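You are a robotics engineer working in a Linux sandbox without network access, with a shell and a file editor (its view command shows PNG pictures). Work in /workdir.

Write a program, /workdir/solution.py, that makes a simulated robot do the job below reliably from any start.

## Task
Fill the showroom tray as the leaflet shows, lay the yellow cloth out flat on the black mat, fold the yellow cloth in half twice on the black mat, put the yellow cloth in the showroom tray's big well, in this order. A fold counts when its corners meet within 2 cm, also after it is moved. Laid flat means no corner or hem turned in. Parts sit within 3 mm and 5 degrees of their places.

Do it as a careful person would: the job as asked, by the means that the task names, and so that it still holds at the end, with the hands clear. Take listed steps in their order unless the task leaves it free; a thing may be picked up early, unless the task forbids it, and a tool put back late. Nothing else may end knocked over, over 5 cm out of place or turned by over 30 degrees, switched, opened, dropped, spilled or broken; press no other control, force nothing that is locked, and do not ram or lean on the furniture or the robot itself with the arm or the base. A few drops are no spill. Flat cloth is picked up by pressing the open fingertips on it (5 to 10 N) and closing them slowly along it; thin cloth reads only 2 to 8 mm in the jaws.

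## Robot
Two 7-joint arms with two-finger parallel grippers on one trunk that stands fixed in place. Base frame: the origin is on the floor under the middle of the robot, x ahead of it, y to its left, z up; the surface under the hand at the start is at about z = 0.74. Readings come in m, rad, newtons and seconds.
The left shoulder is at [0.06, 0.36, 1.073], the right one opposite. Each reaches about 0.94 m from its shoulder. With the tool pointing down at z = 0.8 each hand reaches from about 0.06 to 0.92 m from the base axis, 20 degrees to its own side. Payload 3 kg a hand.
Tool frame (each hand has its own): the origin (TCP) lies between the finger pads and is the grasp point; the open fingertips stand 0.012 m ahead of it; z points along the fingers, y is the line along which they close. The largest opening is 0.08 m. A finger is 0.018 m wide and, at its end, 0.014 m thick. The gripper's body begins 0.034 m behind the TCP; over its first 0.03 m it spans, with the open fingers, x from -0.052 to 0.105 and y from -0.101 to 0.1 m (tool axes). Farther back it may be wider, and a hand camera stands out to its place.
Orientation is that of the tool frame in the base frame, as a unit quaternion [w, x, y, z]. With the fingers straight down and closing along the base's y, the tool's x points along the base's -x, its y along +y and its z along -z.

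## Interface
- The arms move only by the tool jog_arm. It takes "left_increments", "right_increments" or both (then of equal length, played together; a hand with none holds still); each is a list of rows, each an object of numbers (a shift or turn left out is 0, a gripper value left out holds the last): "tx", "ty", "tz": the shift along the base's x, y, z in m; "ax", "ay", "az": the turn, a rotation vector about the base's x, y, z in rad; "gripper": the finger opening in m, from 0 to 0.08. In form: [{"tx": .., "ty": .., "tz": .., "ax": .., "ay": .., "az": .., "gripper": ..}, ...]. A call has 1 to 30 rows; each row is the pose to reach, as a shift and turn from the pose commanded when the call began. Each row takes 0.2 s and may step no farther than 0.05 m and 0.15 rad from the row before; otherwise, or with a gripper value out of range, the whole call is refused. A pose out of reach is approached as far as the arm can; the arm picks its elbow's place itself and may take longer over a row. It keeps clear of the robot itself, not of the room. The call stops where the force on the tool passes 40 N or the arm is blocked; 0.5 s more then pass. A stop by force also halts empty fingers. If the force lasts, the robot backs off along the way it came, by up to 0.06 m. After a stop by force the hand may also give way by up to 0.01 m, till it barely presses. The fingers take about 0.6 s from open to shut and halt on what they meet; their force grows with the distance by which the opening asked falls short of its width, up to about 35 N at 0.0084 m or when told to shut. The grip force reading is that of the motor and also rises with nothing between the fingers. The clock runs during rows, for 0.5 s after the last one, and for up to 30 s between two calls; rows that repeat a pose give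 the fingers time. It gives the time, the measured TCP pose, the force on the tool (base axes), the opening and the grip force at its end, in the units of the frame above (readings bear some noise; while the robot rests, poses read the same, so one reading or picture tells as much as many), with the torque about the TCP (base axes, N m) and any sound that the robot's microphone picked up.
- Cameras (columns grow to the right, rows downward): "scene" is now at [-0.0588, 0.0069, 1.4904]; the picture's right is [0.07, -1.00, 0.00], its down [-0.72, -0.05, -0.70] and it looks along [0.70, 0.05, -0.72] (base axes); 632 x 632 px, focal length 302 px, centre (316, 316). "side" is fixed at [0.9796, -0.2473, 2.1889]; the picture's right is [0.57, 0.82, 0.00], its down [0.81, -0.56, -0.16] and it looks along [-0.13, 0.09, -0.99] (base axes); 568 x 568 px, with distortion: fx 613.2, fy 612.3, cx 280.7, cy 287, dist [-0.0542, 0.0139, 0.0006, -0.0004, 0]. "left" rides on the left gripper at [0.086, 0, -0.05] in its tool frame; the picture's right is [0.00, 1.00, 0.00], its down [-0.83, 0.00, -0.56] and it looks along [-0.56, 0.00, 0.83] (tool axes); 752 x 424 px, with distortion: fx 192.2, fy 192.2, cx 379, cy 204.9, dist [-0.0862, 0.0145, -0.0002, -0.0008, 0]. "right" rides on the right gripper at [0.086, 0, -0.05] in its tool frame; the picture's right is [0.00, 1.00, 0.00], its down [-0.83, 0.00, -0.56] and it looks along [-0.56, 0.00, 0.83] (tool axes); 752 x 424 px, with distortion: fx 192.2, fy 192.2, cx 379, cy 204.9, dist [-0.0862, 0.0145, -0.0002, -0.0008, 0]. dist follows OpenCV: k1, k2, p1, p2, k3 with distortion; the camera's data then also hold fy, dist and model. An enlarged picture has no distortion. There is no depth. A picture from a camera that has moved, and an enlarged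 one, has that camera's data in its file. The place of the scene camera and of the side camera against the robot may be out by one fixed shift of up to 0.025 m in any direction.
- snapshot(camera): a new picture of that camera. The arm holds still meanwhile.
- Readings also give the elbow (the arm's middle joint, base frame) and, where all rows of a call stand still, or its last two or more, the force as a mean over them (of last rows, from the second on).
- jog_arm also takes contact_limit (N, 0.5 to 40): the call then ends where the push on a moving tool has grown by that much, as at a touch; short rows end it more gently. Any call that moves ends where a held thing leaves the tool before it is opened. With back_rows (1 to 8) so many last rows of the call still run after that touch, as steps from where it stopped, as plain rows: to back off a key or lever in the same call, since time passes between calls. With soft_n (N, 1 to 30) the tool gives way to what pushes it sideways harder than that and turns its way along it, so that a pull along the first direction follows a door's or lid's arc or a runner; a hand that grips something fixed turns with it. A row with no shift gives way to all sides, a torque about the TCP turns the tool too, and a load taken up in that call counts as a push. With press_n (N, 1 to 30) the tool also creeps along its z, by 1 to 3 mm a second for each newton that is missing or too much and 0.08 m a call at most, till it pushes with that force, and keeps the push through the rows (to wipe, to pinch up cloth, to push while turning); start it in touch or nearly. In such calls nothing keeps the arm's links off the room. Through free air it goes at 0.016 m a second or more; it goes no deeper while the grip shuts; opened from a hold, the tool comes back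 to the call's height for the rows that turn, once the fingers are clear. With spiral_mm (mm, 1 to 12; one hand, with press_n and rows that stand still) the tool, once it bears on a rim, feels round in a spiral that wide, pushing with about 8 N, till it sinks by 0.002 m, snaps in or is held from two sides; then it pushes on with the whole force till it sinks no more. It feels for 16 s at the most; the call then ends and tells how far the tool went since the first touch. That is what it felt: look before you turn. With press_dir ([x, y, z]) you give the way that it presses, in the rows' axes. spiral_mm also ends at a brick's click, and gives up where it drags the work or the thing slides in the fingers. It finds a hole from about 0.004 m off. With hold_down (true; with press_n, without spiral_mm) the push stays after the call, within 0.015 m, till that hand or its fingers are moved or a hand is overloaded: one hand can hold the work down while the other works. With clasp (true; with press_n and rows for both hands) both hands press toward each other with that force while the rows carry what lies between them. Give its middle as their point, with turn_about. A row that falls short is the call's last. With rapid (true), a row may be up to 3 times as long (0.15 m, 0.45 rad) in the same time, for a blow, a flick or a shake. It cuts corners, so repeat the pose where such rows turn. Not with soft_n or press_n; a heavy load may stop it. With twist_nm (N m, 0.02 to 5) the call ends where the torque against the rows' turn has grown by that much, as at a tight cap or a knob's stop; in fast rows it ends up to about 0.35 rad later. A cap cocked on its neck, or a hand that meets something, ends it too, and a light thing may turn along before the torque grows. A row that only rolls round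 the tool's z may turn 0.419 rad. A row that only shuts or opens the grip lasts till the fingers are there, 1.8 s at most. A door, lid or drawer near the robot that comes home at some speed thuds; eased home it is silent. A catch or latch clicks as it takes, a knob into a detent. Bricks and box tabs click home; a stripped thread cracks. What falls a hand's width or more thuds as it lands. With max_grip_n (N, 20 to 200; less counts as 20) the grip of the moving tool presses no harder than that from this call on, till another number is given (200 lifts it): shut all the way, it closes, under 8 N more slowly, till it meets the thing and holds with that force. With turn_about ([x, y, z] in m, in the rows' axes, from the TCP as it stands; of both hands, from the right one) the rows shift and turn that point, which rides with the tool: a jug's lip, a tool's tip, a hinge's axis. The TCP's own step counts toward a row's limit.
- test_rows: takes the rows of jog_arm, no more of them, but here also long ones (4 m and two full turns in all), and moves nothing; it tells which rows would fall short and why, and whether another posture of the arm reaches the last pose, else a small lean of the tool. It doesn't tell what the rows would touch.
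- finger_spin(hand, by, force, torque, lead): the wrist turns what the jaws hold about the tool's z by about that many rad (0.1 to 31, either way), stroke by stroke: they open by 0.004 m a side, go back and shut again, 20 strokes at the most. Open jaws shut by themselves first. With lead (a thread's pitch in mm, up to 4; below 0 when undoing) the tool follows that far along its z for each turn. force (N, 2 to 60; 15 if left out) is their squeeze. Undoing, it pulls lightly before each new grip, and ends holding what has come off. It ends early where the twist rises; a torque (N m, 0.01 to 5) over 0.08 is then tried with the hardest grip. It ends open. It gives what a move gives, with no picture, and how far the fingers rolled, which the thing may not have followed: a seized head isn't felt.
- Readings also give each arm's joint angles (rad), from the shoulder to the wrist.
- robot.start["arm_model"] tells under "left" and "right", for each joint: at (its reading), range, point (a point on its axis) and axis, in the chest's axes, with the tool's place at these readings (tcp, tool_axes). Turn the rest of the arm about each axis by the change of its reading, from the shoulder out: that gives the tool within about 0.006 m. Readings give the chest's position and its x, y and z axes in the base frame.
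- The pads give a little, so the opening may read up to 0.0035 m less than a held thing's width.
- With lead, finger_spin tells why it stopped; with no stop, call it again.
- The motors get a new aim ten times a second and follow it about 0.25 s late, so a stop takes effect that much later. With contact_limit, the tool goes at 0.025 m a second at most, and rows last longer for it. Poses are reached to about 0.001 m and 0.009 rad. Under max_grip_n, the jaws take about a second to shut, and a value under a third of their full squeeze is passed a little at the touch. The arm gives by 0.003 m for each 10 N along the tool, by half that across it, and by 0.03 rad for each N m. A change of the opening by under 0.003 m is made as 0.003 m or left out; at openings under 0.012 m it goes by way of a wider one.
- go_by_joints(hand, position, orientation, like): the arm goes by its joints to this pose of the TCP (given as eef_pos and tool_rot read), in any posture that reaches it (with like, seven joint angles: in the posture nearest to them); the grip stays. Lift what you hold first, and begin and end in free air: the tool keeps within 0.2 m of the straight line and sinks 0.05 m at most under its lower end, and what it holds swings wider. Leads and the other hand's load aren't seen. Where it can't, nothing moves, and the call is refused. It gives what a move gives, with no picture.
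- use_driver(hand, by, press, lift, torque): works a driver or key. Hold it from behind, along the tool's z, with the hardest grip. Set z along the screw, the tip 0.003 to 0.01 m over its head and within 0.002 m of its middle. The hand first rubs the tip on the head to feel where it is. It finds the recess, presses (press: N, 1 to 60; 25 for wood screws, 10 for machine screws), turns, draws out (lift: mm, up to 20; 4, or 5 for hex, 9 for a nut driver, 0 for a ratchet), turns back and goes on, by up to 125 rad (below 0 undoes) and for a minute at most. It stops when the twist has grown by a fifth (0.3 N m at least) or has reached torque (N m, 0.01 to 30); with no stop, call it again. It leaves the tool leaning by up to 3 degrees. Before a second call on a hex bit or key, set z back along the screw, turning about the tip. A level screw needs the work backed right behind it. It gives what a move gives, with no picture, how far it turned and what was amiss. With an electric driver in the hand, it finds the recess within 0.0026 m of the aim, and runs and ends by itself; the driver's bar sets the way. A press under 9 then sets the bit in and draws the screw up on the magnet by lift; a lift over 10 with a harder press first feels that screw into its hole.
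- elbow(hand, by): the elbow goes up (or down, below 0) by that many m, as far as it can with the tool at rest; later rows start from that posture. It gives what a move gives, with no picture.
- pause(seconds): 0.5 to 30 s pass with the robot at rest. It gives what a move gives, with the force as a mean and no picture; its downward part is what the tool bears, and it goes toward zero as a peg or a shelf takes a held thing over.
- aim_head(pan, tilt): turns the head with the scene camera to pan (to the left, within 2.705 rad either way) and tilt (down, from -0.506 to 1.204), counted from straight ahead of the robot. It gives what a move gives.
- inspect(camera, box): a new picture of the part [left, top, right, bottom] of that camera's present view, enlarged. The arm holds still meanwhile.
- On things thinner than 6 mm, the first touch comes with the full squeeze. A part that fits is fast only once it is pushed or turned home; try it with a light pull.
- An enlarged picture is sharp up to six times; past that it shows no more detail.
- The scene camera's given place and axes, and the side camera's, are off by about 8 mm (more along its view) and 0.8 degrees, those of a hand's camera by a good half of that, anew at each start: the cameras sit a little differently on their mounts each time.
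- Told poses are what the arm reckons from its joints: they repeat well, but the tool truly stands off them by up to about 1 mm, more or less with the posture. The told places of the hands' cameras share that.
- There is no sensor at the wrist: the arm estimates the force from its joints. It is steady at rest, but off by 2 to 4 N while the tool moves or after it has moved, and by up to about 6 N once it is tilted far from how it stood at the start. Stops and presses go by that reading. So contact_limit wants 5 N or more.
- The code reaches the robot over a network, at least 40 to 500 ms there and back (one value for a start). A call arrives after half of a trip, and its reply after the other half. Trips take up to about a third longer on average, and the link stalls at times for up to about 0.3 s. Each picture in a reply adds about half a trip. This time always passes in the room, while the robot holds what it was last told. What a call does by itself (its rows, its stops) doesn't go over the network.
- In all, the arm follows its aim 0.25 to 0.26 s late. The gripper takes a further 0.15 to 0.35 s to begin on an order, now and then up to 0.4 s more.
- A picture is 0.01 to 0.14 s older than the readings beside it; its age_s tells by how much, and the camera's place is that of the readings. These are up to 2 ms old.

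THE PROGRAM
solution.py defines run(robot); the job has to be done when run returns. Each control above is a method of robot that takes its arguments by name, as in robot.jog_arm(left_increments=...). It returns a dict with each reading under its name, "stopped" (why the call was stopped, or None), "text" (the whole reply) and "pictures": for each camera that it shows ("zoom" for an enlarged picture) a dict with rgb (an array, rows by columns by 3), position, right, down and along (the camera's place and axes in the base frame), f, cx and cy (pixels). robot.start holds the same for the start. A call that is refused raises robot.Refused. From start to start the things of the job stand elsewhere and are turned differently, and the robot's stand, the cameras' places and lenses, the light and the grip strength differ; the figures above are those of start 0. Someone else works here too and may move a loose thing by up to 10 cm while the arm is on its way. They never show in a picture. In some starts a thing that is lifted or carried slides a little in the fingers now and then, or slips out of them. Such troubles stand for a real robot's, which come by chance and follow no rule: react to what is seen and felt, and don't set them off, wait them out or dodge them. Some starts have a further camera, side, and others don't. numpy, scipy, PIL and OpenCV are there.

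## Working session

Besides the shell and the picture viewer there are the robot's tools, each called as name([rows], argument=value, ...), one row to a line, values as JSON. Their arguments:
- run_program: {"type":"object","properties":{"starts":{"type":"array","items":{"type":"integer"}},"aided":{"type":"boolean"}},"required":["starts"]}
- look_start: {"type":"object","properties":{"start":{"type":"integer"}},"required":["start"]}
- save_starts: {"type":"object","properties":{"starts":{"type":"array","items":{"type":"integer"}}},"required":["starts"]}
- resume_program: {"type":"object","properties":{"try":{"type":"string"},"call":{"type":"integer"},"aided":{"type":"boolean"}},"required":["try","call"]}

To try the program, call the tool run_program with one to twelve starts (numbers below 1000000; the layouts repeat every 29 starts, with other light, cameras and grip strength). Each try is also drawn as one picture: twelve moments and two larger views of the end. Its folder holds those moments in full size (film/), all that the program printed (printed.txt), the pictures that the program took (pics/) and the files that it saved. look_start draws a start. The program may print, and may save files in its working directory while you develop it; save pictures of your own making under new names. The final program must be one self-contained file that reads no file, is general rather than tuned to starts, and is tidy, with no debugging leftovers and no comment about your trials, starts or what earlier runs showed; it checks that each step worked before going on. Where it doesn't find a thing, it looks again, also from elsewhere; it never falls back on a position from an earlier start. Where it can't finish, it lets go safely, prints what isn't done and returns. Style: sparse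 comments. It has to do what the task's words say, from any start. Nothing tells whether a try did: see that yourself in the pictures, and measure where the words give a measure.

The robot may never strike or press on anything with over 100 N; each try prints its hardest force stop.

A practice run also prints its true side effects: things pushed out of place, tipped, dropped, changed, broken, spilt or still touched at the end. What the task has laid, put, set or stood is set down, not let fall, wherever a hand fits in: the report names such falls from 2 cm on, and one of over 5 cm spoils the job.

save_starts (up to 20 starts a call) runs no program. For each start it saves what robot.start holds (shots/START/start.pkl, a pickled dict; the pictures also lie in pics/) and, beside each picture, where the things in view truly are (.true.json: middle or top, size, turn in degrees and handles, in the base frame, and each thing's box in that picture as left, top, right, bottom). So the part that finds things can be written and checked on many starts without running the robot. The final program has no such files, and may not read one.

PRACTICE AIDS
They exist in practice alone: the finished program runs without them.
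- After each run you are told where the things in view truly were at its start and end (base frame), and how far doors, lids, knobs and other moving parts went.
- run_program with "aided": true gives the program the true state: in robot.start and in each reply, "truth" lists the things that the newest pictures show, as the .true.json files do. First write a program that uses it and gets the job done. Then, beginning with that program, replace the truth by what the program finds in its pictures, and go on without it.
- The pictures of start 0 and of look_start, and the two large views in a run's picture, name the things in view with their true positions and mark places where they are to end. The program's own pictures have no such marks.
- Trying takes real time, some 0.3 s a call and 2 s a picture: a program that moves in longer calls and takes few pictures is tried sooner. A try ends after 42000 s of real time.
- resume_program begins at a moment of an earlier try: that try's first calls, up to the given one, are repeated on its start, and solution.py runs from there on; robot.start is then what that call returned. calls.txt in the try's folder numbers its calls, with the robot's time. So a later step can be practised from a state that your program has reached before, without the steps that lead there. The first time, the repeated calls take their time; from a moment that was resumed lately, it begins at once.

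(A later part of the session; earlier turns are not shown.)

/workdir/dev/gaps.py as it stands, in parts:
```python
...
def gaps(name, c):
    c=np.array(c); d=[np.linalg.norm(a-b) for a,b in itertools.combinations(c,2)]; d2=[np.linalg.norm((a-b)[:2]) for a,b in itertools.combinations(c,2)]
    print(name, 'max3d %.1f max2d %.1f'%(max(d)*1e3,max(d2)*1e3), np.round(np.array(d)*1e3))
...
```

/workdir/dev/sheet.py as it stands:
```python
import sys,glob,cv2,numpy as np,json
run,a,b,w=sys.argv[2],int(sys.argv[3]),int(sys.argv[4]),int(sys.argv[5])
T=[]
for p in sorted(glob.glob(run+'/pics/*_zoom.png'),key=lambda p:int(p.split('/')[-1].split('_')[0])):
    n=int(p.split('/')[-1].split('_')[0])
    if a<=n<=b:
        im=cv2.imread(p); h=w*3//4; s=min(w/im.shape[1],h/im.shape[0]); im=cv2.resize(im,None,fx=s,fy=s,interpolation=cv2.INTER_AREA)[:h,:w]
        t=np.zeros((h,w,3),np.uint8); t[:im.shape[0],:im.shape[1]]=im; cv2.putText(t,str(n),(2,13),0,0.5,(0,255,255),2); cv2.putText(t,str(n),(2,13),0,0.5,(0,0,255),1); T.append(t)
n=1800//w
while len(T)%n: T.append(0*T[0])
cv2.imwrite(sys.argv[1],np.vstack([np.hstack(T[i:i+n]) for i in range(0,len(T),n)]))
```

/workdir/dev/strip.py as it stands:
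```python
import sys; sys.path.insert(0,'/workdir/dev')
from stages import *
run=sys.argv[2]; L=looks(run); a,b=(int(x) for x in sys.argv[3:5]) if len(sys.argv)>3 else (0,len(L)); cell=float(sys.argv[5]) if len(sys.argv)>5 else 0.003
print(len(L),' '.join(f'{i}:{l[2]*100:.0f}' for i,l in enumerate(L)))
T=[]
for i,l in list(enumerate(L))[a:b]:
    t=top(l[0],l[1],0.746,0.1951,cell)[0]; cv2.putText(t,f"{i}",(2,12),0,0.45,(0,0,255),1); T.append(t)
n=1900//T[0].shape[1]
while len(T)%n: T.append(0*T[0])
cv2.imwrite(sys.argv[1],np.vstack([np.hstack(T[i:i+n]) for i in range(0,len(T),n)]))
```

```bash
cd /workdir && cat dev/gaps.py && python3 - <<'E'
import sys; sys.path.insert(0,'dev')
from gaps import gaps
gaps(263,[[0.753, -0.272, 0.749], [0.754, -0.275, 0.752], [0.752, -0.271, 0.751], [0.758, -0.27, 0.749]])
gaps(268,[[0.763, -0.311, 0.751], [0.758, -0.317, 0.749], [0.745, -0.307, 0.751], [0.75, -0.312, 0.75]])
gaps(273,[[0.702, -0.272, 0.75], [0.691, -0.29, 0.762], [0.702, -0.275, 0.755], [0.703, -0.279, 0.755]])
gaps(274,[[0.694, -0.273, 0.751], [0.701, -0.279, 0.749], [0.701, -0.284, 0.751], [0.699, -0.29, 0.75]])
gaps(275,[[0.702, -0.318, 0.75], [0.707, -0.326, 0.749], [0.7, -0.317, 0.751], [0.693, -0.323, 0.75]])
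gaps(276,[[0.703, -0.175, 0.755], [0.704, -0.175, 0.751], [0.698, -0.167, 0.755], [0.698, -0.18, 0.751]])
gaps(277,[[0.706, -0.377, 0.749], [0.707, -0.377, 0.749], [0.707, -0.377, 0.75], [0.704, -0.381, 0.754]])
gaps(278,[[0.701, -0.314, 0.749], [0.708, -0.325, 0.749], [0.688, -0.323, 0.752], [0.685, -0.323, 0.751]])
gaps(279,[[0.708, -0.277, 0.749], [0.696, -0.29, 0.761], [0.702, -0.282, 0.757], [0.703, -0.278, 0.757]])
gaps(280,[[0.705, -0.329, 0.749], [0.701, -0.327, 0.753], [0.706, -0.328, 0.755], [0.71, -0.336, 0.749]])
gaps(281,[[0.701, -0.226, 0.75], [0.703, -0.227, 0.75], [0.691, -0.225, 0.752], [0.705, -0.231, 0.753]])
gaps(282,[[0.697, -0.268, 0.753], [0.703, -0.282, 0.749], [0.696, -0.275, 0.752], [0.692, -0.278, 0.752]])
E
cat runs/128_*/printed.txt; python3 dev/stages.py /tmp/x128.png runs/128_* | cut -c1-250 | sed 's/np.float64//g'
```

```text
import numpy as np, itertools, sys
def gaps(name, c):
    c=np.array(c); d=[np.linalg.norm(a-b) for a,b in itertools.combinations(c,2)]; d2=[np.linalg.norm((a-b)[:2]) for a,b in itertools.combinations(c,2)]
    print(name, 'max3d %.1f max2d %.1f'%(max(d)*1e3,max(d2)*1e3), np.round(np.array(d)*1e3))
if __name__=='__main__':
  for n,c in {223:[[0.704, -0.236, 0.756], [0.689, -0.246, 0.752], [0.703, -0.226, 0.749], [0.701, -0.235, 0.756]],
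224:[[0.688, -0.261, 0.749], [0.691, -0.266, 0.749], [0.694, -0.27, 0.751], [0.688, -0.27, 0.751]],
225:[[0.7, -0.275, 0.756], [0.698, -0.284, 0.758], [0.7, -0.283, 0.758], [0.7, -0.284, 0.753]],
226:[[0.695, -0.174, 0.749], [0.69, -0.175, 0.75], [0.693, -0.173, 0.751], [0.697, -0.177, 0.754]],
227:[[0.695, -0.368, 0.75], [0.702, -0.369, 0.752], [0.701, -0.381, 0.75], [0.7, -0.387, 0.752]],
228:[[0.699, -0.374, 0.755], [0.698, -0.379, 0.749], [0.695, -0.373, 0.752], [0.691, -0.374, 0.752]],
229:[[0.707, -0.278, 0.749], [0.702, -0.275, 0.756], [0.703, -0.276, 0.755], [0.709, -0.281, 0.753]],
230:[[0.699, -0.334, 0.751], [0.699, -0.337, 0.752], [0.698, -0.331, 0.749], [0.697, -0.333, 0.75]],
231:[[0.701, -0.273, 0.749], [0.704, -0.273, 0.749], [0.695, -0.276, 0.751], [0.697, -0.287, 0.757]],
232:[[0.692, -0.264, 0.749], [0.697, -0.277, 0.749], [0.699, -0.274, 0.752], [0.693, -0.278, 0.751]],
233:[[0.706, -0.226, 0.751], [0.705, -0.229, 0.752], [0.692, -0.218, 0.749], [0.694, -0.221, 0.749]],
243:[[0.704, -0.272, 0.749], [0.707, -0.278, 0.749], [0.699, -0.274, 0.751], [0.702, -0.281, 0.753]]}.items(): gaps(n,c)
263 max3d 7.1 max2d 6.4 [4. 2. 5. 5. 7. 6.]
268 max3d 18.4 max2d 18.4 [ 8. 18. 13. 17.  9.  7.]
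273 max3d 24.3 max2d 21.1 [24.  6.  9. 20. 18.  4.]
274 max3d 17.7 max2d 17.7 [ 9. 13. 18.  5. 11.  6.]
275 max3d 14.4 max2d 14.3 [ 9.  2. 10. 12. 14.  9.]
276 max3d 13.6 max2d 13.0 [ 4.  9.  8. 11.  8. 14.]
277 max3d 7.1 max2d 5.0 [1. 1. 7. 1. 7. 6.]
278 max3d 23.2 max2d 23.1 [13. 16. 18. 20. 23.  3.]
279 max3d 21.4 max2d 17.7 [21. 11.  9. 11. 14.  4.]
280 max3d 13.3 max2d 12.7 [ 6.  6.  9.  5. 13. 11.]
281 max3d 15.3 max2d 15.2 [ 2. 10.  7. 12.  5. 15.]
282 max3d 15.7 max2d 15.2 [16.  7. 11. 10. 12.  5.]
runs/128_start263 14 [('590', (1.02)), ('599', (1.04)), ('658', (0.29)), ('673', (0.26)), ('685', (0.26)), ('715', (0.3)), ('727', (0.29))]
runs/128_start268 18 [('576', (0.68)), ('587', (0.99)), ('644', (0.26)), ('657', (0.24)), ('669', (0.23)), ('698', (0.27)), ('710', (0.28))]
runs/128_start273 32 [('967', (1.09)), ('977', (1.09)), ('1035', (0.28)), ('1049', (0.26)), ('1079', (0.27))]
runs/128_start274 9 [('380', (0.71)), ('391', (1.03)), ('449', (0.27)), ('463', (0.27)), ('479', (0.25)), ('507', (0.26))]
runs/128_start275 7 [('412', (0.71)), ('422', (0.98)), ('479', (0.26)), ('495', (0.25)), ('525', (0.28))]
runs/128_start276 28 [('763', (1.01)), ('775', (0.98)), ('832', (0.27)), ('845', (0.26)), ('861', (0.25)), ('872', (0.25)), ('900', (0.26))]
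runs/128_start277 13 [('429', (1.04)), ('439', (1.03)), ('496', (0.28)), ('511', (0.21)), ('521', (0.21)), ('531', (0.21)), ('561', (0.25)), ('573', (0.25))]Traceback (most recent call last):
  File "/workdir/dev/stages.py", line 26, in <module>
    L=looks(run); k=max(i for i,l in enumerate(L) if l[2]>0.95)
                    ~~~^^^^^^^^^^^^^^^^^^^^^^^^^^^^^^^^^^^^^^^^
ValueError: max() iterable argument is empty
```

View /tmp/x128.png

```text
The path /tmp/x128.png does not exist. Please provide a valid path.
```

```bash
cd /workdir && sed -n 395,751p src/e_cloth.py
```

```text
    # -- laying it flat

    def pairs(self, cloth):
        """Ways to take two tips of the cloth: (merit, spots for the left and the right hand, side that they lie on)."""
        heap = cloth.area < 0.36 * SIDE ** 2
        for a, b in itertools.permutations(cloth.tips, 2):
            line, span = unit(a.pos - b.pos), norm(a.pos - b.pos)
            way = np.sign((cloth.middle - a.pos) @ perp(line))
            # A pinch at the very tip would crease the corner for good.
            spots = np.array([tip.pos + (0.025 if heap else 0.038) * tip.inward + 0.007 * way * perp(line) for tip in (a, b)])
            if norm(spots[0] - spots[1]) < 0.095 or abs(wrap(heading(spots[0] - spots[1]) - 1.75)) > 1.15:
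                continue
            first, last = (a.index, b.index)[::-int(way)]
            between = cloth.stretch(first, last + len(cloth.points) * (last < first))
            notch = np.max((between - a.pos) @ perp(line) * way)
            spoilt = sum(norm(spot - other) < 0.035 for spot in spots for other in self.rucks + self.missed)
            hem = math.exp(-((len(between) * CELL - SIDE) / 0.035) ** 2) * (cloth.area > 0.4 * SIDE ** 2)
            merit = a.merit + b.merit + (1 + hem) * math.sqrt(a.merit * b.merit) + (1 + 20 * heap) * min(span, SIDE) + 0.5 * hem - \
                25 * notch - 0.5 * (way > 0) - 0.4 * spoilt - 3 * (span > 0.3 and cloth.area > 0.7 * SIDE ** 2)
            yield merit + self.chance.normal(0, 0.2 * (len(self.areas) > 4)), spots, way

    def stance(self, spots):
        """Poses of both hands on these spots, back to back, if there are any."""
        line = spots[0] - spots[1]
        for skew in (0, -0.25, 0.25, -0.5, 0.5, -0.7, 0.7):
            yaw, room = heading(line) + skew, norm(line) * math.cos(skew)
            poses = {arm: self.toe(arm, spot, yaw + math.pi * (arm.side < 0), (0, -0.15, -0.3)[2 * (room < 0.19):])
                     for arm, spot in zip(self.rig.arms, spots)}
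            if room > 0.094 and abs(wrap(yaw - 1.75)) < 1 and self.fits(poses):
                return poses
        return None

    def choose(self, cloth):
        """The best pair of tips, with the shift that first brings it within reach."""
        options = []
        for merit, spots, way in sorted(self.pairs(cloth), key=lambda pair: -pair[0])[:8]:
            toward = self.bench - spots.mean(0)
            shifts = [size * unit(toward) for size in np.r_[0, np.arange(0.04, norm(toward) + 0.04, 0.03)]]
            shift = next((shift for shift in shifts if self.stance(spots + 0.7 * shift)), None)
            if shift is not None:
                options.append((merit - 0.5 * (1 + self.moves) ** 2 * shift.any(), spots, way, shift))
        return max(options, key=lambda option: option[0], default=None)

    def spread(self, cloth):
        """Take two tips, pull the cloth taut between them and lay it out."""
        rig, arms, choice = self.rig, self.rig.arms, self.choose(cloth)
        heaped = max(self.areas[-2:] + [cloth.area]) < (0.43 if len(self.areas) < 5 else 0.5) * SIDE ** 2
        if choice is None or heaped and len(self.areas) > 1:
            return self.fetch(cloth)
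        spots, way, shift = choice[1:]
        note('pair', round(choice[0], 2), *spots, way, shift)
        if shift.any():
            return self.move(cloth, shift)
        if not self.pinch(self.stance(spots), toward=cloth.middle):
            return self.missed.extend(spots)
        middle, grips = self.grips(arms)

        def apart(width, spacing):
            return {arm: (arm.side * spacing / 2 * LEFT, np.array([arm.side * QUARTER, -0.3 * (width < 0.19), 0]))
                    for arm in arms}

        width = 2 * norm(grips[rig.left][0]) - 0.003
        self.areas.append(cloth.area)
        self.where, self.rucks, self.missed, self.uncurled, self.moves = self.bench, [], [], [], 0
        if not (self.carry(grips, middle, 0.12, speed=0.15) and self.carry(apart(width, width), self.bench, 0.3) and
                self.carry(apart(width, 0.36), self.bench, 0.3, speed=0.025, contact_limit=5)):
            return None
        width = 2 * norm(self.grips(arms)[1][rig.left][0]) - 0.008
        length, area = self.hanging(self.bench, 0.3)
        note('taut', round(width, 3), round(length, 3), round(area / SIDE ** 2, 2))
        grips = apart(width, width)
        # Held by a whole hem, it is let go over the table's edge, where the pinched rucks fall open.
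        self.over_edge = not self.over_edge and way < 0 and 0.18 < width < SIDE and area > 0.66 * SIDE ** 2 and length > 0.18
        if self.over_edge:
            end, way, tilt = np.array([self.room.front - 0.03, self.home[1]]), -AHEAD, 0.6
            self.lays += 1
        else:
            ends = [np.array([self.room.front + ahead, self.bench[1] + max(0, width / 2 - 0.13)]) for ahead in np.arange(0.3, 0.23, -0.01)]
            end, way, tilt = next((end for end in ends if self.fits(self.held(grips, end, 0.009))), ends[-1]), AHEAD, 0
            self.rucks = [end + offset for offset, _ in grips.values()]
        self.where = end - 0.11 * way
        if self.lay(grips, end, way, np.clip(length, 0.21, 0.25), tilt):
            self.let_go(arms)
        return None

    def move(self, cloth, shift):
        """Draw the whole cloth along by its leading side."""
        self.moves += 1
        if self.moves < 6 and self.slide(*cloth.foothold(unit(shift)), shift):
            self.where, self.rucks = cloth.middle + shift, [ruck + shift for ruck in self.rucks]
        else:
            self.fetch(cloth)

    def fetch(self, cloth):
        """Lift the cloth by one tip, so that its folds fall open, and lay it out where both hands get at it."""
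        tips = [(tip.merit, tip.pos + 0.038 * tip.inward) for tip in cloth.tips] + [(0, cloth.middle)]
        tips.sort(key=lambda tip: sum(norm(tip[1] - other) < 0.03 for other in self.missed) - tip[0])
        arms = self.rig.arms[::1 if cloth.middle[1] > self.bench[1] - 0.08 else -1]
        for (_, spot), arm, turn in itertools.product(tips, arms, (0, 0.8, 1.6, 2.4)):
            square = heading(spot - cloth.middle) + turn
            pose = self.toe(arm, spot, square, (0, 0.3, 0.6))
            if pose is not None:
                pose[2] += self.room.floor(spot) - self.room.table
            if self.fits({arm: pose}):
                break
        else:
            raise Trouble('the cloth is out of reach')
        note('fetch', arm.name, spot)
        if not self.pinch({arm: pose}, toward=cloth.middle):
            return self.missed.append(spot)
        middle, grips = self.grips([arm])
        end = np.array([self.room.front + 0.13, self.bench[1] + 0.185 + 0.035 * arm.side])
        upright = {arm: (0 * end, arm.angles * [1, 0, 0])}
        upright[arm][1][0] = arm.azimuth(end) + arm.side * np.clip(arm.side * (arm.angles[0] - arm.azimuth(middle)), 1, 4)
        self.where, self.rucks, self.missed, self.areas, self.moves = end - 0.18 * LEFT, [end], [], [], 0
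        if self.carry(grips, middle, 0.2, speed=0.12) and self.carry(grips, end - 0.37 * LEFT, 0.38, speed=0.15) and \
                self.lay(upright, end, LEFT, 0.33, 0):
            self.let_go([arm])
        return None

    def uncurl(self, cloth, k):
        """Plough a corner open that is curled in on top, and bend its crease the other way with a half pinch."""
        self.moves = 0
        for _ in range(3):
            nook = cloth.against_square()[1][k]
            for pitch, arm, side in itertools.product((0, 0.15, 0.3), self.rig.arms, (1, -1)):
                start, end = ({arm: self.toe(arm, nook.pos - inside * nook.out, heading(side * perp(nook.out)), [pitch])}
                              for inside in (0.069, 0.019))
                if self.fits(start) and self.fits(end):
                    if self.approach(start, 0.024) and self.land(start, 4):
                        arm.go(*[moved(arm.pose, far * nook.out, up) for far, up in PLOUGH], speed=0.02)
                        self.press([arm], [0.024] * 6)
                        self.press([arm], (0.021, 0.017, 0.014, 0.014, 0.014))
                        self.rise([arm], 0.06)
                    return
            self.move(cloth, -0.06 * AHEAD)
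            cloth = self.look()

    # -- folding

    def fold_once(self, cloth):
        """Lift the flat cloth by the middles of its side hems, and lay it down doubled."""
        across, spots = cloth.across, {}
        for arm, middle in zip(self.rig.arms, (cloth.corners[2:].mean(0), cloth.corners[:2].mean(0))):
            spot = cloth.edge_point(arm.side * across, middle) - arm.side * 0.008 * across
            spots[arm] = spot + perp(across) * ((middle - spot) @ perp(across))
        nearer = unit(np.minimum(self.mat_corner - (0.02, 0.03) - cloth.points.min(0), (0, -0.01)))
        for far in np.arange(0, 0.1, 0.005):
            poses = {arm: self.toe(arm, spot + far * nearer, heading(arm.side * across), (0, -0.15, -0.3, -0.35))
                     for arm, spot in spots.items()}
            if self.fits(poses):
                break
        if far:
            return self.move(cloth, (far + 0.008) * nearer)
        if not self.pinch(poses):
            return None
        middle, grips = self.grips(poses)
        square, brink = self.turned(grips, QUARTER - heading(across)), self.room.front - 0.035 - self.home[0]
        self.where = self.home
        self.over_edge = self.laid = self.folded = self.moves = False
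        # Drawn up over the table's edge, the two layers lie down without a tuck.
        if self.carry(grips, middle, 0.145, speed=0.12) and \
                self.follow(square, self.home, AHEAD, (brink, 0.145, 0), (brink, 0.05, 0.15), (-0.04, 0.022, 0.3), (0, 0.009, 0.3)):
            self.rig.pause(1.5)
            self.take_end(square)
        return None

    def take_end(self, grips):
        """Lay the strip with its left corners over the table's edge, and bring the right hand round to those."""
        room, (left, right), way = self.room, self.rig.arms, along(QUARTER / 2)
        corner = np.array([room.front - 0.032, max(0.08, room.tray.pos[1] + 0.395)])
        end = corner + 0.122 * way - SIDE / 2 * perp(way)
        for share in np.linspace(0, 1, 4):
            slant = self.turned(grips, share * heading(way))
            slant[left] = slant[left][0] * (1 - 0.04 * share), np.array([QUARTER, -SPLAY, 0])
            if not self.carry(slant, (1 - share) * (self.home - 0.07 * AHEAD) + share * (end - 0.25 * way), 0.14, speed=0.1):
                return
        self.where = end - SIDE / 4 * way
        if not self.follow(slant, end, way, (-0.13, 0.095, 0.1), (-0.035, 0.03, 0.15), (0, 0.011, 0.1)):
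            return
        self.let_go([right])
        over = self.held({right: (0 * way, CLAMP)}, corner - [0, 0.065], 0.16)[right]
        right.go(level(right.pose, over[2]), over)
        for _ in range(2):
            strip = Outline(right.camera.zoom(cube(at(corner + 0.05 * AHEAD, self.surface), [0.07, 0.1, 0])), self.surface, corner)
            if not strip.found:
                break
            a, b = (strip.edge_point(side * LEFT, np.array([room.front + 0.004, corner[1]])) for side in (1, -1))
            corner = (a + b) / 2 + perp(a - b) / 2 + 0.004 * LEFT
            note('corner', LAST[0], corner, corner)
            if self.clamp(np.array([room.front - 0.006, corner[1]])):
                middle, grips = self.hoist([left, right], 0.26)
                return grips and self.fold_again(grips, corner - middle, -perp(way))
        self.let_go([left])

    def lying_corner(self, arm, near, outward):
        """The corner on the mat that lies farthest out this way, and how far from it another layer's corner shows."""
        grid = mesh(near - 0.05, near + 0.05, CELL)
        points = np.dstack([grid, np.full(grid.shape[:2], self.surface + 0.002)])
        view = arm.camera.zoom(points)
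        cloth = grid[ndimage.binary_opening(sample(tint(view, 'yellow'), view.project(points)) > 0.5)]
        out = cloth @ outward
        corner = cloth[out > out.max() - 0.006].mean(0) + 0.004 * outward if len(cloth) else near
        note('corner', view, near, corner)
        strip = Outline(view, self.surface + 0.002, near)
        tips = [tip for tip in strip.points[strip.bends(8, 0.8)] if view.sees(view.project(at(tip, strip.z)), 15)] if strip.found else []
        return corner, max((norm(tip - corner) for tip in tips if norm(tip - corner) < 0.045), default=0)

    def fold_again(self, grips, corner, length):
        """Draw the hanging strip's free end over the table's edge onto the mat, and bring the held end down onto it.

        The held corner's offset and the strip's lengthwise direction are those at which it was taken.
        """
        way, start = along(-0.33), np.maximum(self.mat_corner + [0.035, 0.14], 0.14)
        self.where = start + 0.07 * way
        if not self.follow(self.turned(grips, heading(way) - heading(length)), start, way, (-0.135, 0.26, 0), (-0.135, 0.035, 0),
                           (0.08, 0.035, 0), (0.175, 0.12, 0), (0.115, 0.117, 0)):
            return
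        (left, _), (right, split) = (self.lying_corner(arm, start + 0.025 * way + arm.side * SIDE / 4 * perp(way),
                                                       unit(arm.side * perp(way) - way)) for arm in grips)
        way = unit(way - 2 * perp(unit(left - right)))
        turn = heading(way) - heading(length) + 0.06
        note('turn', heading(way), corner, 'split', round(split * 1000))
        end = right + 0.002 * perp(way) - rot_z(turn)[:2, :2] @ (corner + 0.003 * LEFT)
        if self.follow(self.turned(grips, turn), end, way, (0.027, 0.045, -0.1), (0.009, 0.016, -0.15)):
            self.unclamp(grips, -along(turn))
            self.folds, self.packets = 2 * (split < 0.018 + 0.003 * self.packets), self.packets + 1

    def dress(self, cloth, k, shift):
        """Stroke the packet's upper layers out by this shift, toward its corner k."""
        arm, spot = cloth.arm, cloth.corners[k] - shift + 0.03 * unit(cloth.middle - cloth.corners[k])
        for pitch, turn in itertools.product((0, 0.2, 0.4), (-1, 1, 0, 2)):
            pose = self.toe(arm, spot, heading(shift) + turn * QUARTER, [pitch])
            poses = {arm: None if pose is None else raised(pose, cloth.z + 0.004 - self.surface)}
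            if self.fits(poses):
                if self.approach(poses, 0) and self.land(poses, 4):
                    self.rub(arm, shift)
                self.rise([arm], 0.06)
                return

    def shove(self, cloth, by):
        """Push the packet this much nearer to the table's edge; the fingers lean over its fold, so that it can't buckle."""
        arm, way = self.rig.left, unit(cloth.ahead + AHEAD)
        spot = cloth.edge_point(way, cloth.middle - 0.01 * LEFT) + 0.03 * way
        poses = {arm: self.toe(arm, spot, max(-0.4, arm.azimuth(spot) - 0.25), [0.65])}
        if self.fits(poses) and self.approach(poses, 0.07) and self.land(poses, 4):
            start = raised(arm.pose, 0.0015)
            arm.go(start, moved(start, -(by / way[0] + 0.034) * way), speed=0.03)
            note('shoved', self)
            arm.go(raised(arm.pose, 0.004), moved(arm.pose, 0.03 * way, 0.008), speed=0.03)
            self.where = cloth.middle - by * way

    def loose_corner(self, cloth):
        """Where the packet's four corners would be if they didn't droop over the table's edge."""
        hem = cloth.edge_point(-LEFT, np.maximum(cloth.corners[0] + 0.015 * AHEAD, (self.room.front + 0.004, -1)))
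        way = unit(hem - cloth.corners[1] - 0.1 * unit(cloth.corners[2] - cloth.corners[3]))
        return hem + way * ((cloth.corners[3] - hem) @ way)

    def stow(self, cloth, corner):
        """Take the packet by its four corners where they overhang, and lay it out in the big well."""
        room, arm, way = self.room, self.rig.right, along(self.room.tray.yaw + 0.72)
        spot = np.minimum(corner + 0.031 * unit(cloth.corners[2] - corner), (room.front - 0.006, 1))
        grips = {arm: (0 * way, np.array([heading(way) - QUARTER, max(heading(cloth.middle - spot) - SPLAY, -0.2), 0]))}
        note('stow', spot, grips[arm][1])
        if self.approach(self.held({arm: (0 * way, CLAMP)}, spot - WAY_IN[0][:2], 0.1), 0.08) and self.clamp(spot) and \
                self.hoist([arm], 0.21, min(0, 0.17 - spot[1]))[1]:
            self.where = room.tray.pos[:2]
            if self.follow(grips, self.where, way, (-0.11, 0.21, 0), (-0.11, 0.18, 0), (-0.07, 0.148, 0.1),
                           (0.027, 0.045, 0.2), (0.052, 0.02, 0.2)):
                self.unclamp([arm], way, 0.006)

    # -- the whole

    @staticmethod
    def measures(cloth, side, short, long, dent, bulge):
        """Whether the cloth lies as a neat square of this size."""
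        return side - short < cloth.sides.min() and cloth.sides.max() < side + long and cloth.dent < dent and cloth.bulge < bulge

    def shortfall(self, cloth, k):
        """By how much and which way the top layer falls short of the packet's corner k, in a slanting look."""
        corner, out = at(cloth.corners[k], cloth.z), unit(cloth.corners[k] - cloth.corners[k - 2])
        target = corner - at(0.017 * out, 0)
        if not self.room.aim(cloth.arm, target, [target + at(far * out, 0.17) for far in (0.15, 0.11, 0.07)]):
            return SIDE * out
        top = top_corner(cloth.arm.camera.zoom(cube(target, [0.04, 0.04, 0.01])), corner, out)
        rim = cloth.points[np.linalg.norm(cloth.points - corner[:2], axis=1) < 0.03]
        gap = max((way * ((rim - top) @ way).max() for way in map(along, heading(out) + np.linspace(-0.6, 0.6, 7))), key=norm)
        note('meet', norm(gap), gap)
        return gap

    def corners_meet(self, cloth, k, slack):
        """Whether the layers end together at the packet's corner k, if need be after a stroke or two.

        The slack is how far a top corner seems to fall short there just by standing up.
        """
        gaps = [self.shortfall(cloth, k)]
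        while norm(gaps[-1]) > slack + 0.0075 and len(gaps) < 3:
            self.dress(cloth, k, min(norm(gaps[-1]) - slack, 0.015) * unit(gaps[-1]))
            cloth = self.look()
            gaps.append(self.shortfall(cloth, k))
        # A stroke takes the hidden layers along only half as far as the top one.
        gain = min(max(map(norm, gaps)) - norm(gaps[-1]), 0.015 * (len(gaps) - 1))
        return norm(gaps[-1]) + gain / 2 < slack + 0.0135 + 0.0015 * self.packets

    def on_mat(self, cloth):
        return self.room.off_mat(cloth.points).max() < 0.008 * bool(self.folds)

    def in_well(self, cloth):
        """Whether the packet lies in the big well, with no corner of it tucked under."""
        points = (cloth.points - self.room.tray.pos[:2]) @ self.room.tray.rot[:2, :2]
        return rim_distance(points, (0.087, 0.089), 0).max() < 0.01 and cloth.sides.min() > 0.099

    def finish(self):
        for _ in range(120):
            cloth = self.look()
            play = (0.043, 0.018, 0.01, 0.023) if self.folded else (0.025, 0.018, 0.008, 0.016)
            if self.folds == 2 and self.measures(cloth, SIDE / 2, *play):
                if self.in_well(cloth) and self.corners_meet(cloth, 2, 0.005):
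                    return
                self.folded = self.folded or self.on_mat(cloth) and self.corners_meet(cloth, 0, 0.0105)
                if self.folded and self.moves < 5 and self.room.off_mat(cloth.middle) < 0.03:
                    corner = self.loose_corner(cloth)
                    short = min(PACKET_OVER + corner[0], cloth.middle[0] - 0.04) - self.room.front
                    self.moves += 1
                    if short < 0.012:
                        self.stow(cloth, corner)
                    else:
                        self.shove(cloth, short + 0.01 * (self.moves > 2))
                    continue
            self.work_on(cloth)
        raise Trouble('the cloth would not come right')

    def work_on(self, cloth):
        """The next step with a cloth that is no neat packet."""
        inset, nooks = cloth.against_square()
        # A big tuck mostly falls open when the cloth is laid again, so it is only worked on if it stays.
        lays = np.clip(self.lays, 1, 3)
        out = inset < 0.011 + 0.003 * lays and max(nook.flaw for nook in nooks) < 0.03 + 0.012 * lays and \
            cloth.area > SIDE ** 2 and abs(heading(cloth.ahead)) < 0.3
        # A corner that has been handled much keeps some waves.
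        turned = [k for k, nook in enumerate(nooks) if nook.flaw > 0.0225 + 0.0005 * self.lays + 0.002 * (k in self.uncurled)]
        curled = [k for k in turned if k not in self.uncurled]
        flat = out and inset < 0.009 and not turned
        self.folds, self.laid = 0, flat and (self.laid or self.on_mat(cloth))
        if self.laid:
            self.fold_once(cloth)
        elif self.room.off_tray(cloth.points).min() < 0:
            self.fetch(cloth)
        elif cloth.points[:, 0].min() < self.room.front + 0.004:
            self.move(cloth, max(0.06, self.home[0] + SIDE / 2 - cloth.edge_point(AHEAD)[0]) * AHEAD)
        elif out and curled:
            self.uncurled.append(curled[0])
            self.uncurl(cloth, curled[0])
        elif flat:
            self.move(cloth, self.mat_corner + 0.012 - cloth.points.min(0))
        else:
            self.spread(cloth)
```

```bash
cd /workdir && for s in 273 278 279; do python3 dev/strip.py /tmp/s$s.png runs/128_start$s >/dev/null; ls runs/128_start$s/pics | grep zoom.png | sort -n | tail -16 | tr '\n' ' '; echo; done; python3 - <<'E'
import cv2,numpy as np
T=[cv2.imread(f'/tmp/s{s}.png') for s in (273,278,279)]
w=max(t.shape[1] for t in T)
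cv2.imwrite('/tmp/s3.png',np.vstack([np.pad(t,((0,8),(0,w-t.shape[1]),(0,0))) for t in T]))
E
python3 dev/sheet.py /tmp/a281.png runs/128_start281 150 520 225
```

```text
896_zoom.png 909_zoom.png 920_zoom.png 932_zoom.png 944_zoom.png 955_zoom.png 967_zoom.png 977_zoom.png 1004_zoom.png 1017_zoom.png 1018_zoom.png 1035_zoom.png 1038_zoom.png 1049_zoom.png 1079_zoom.png 1081_zoom.png 
403_zoom.png 416_zoom.png 431_zoom.png 441_zoom.png 467_zoom.png 481_zoom.png 482_zoom.png 499_zoom.png 502_zoom.png 512_zoom.png 515_zoom.png 527_zoom.png 530_zoom.png 543_zoom.png 572_zoom.png 574_zoom.png 
971_zoom.png 982_zoom.png 993_zoom.png 1004_zoom.png 1016_zoom.png 1026_zoom.png 1051_zoom.png 1065_zoom.png 1066_zoom.png 1081_zoom.png 1084_zoom.png 1097_zoom.png 1100_zoom.png 1112_zoom.png 1140_zoom.png 1142_zoom.png 
```

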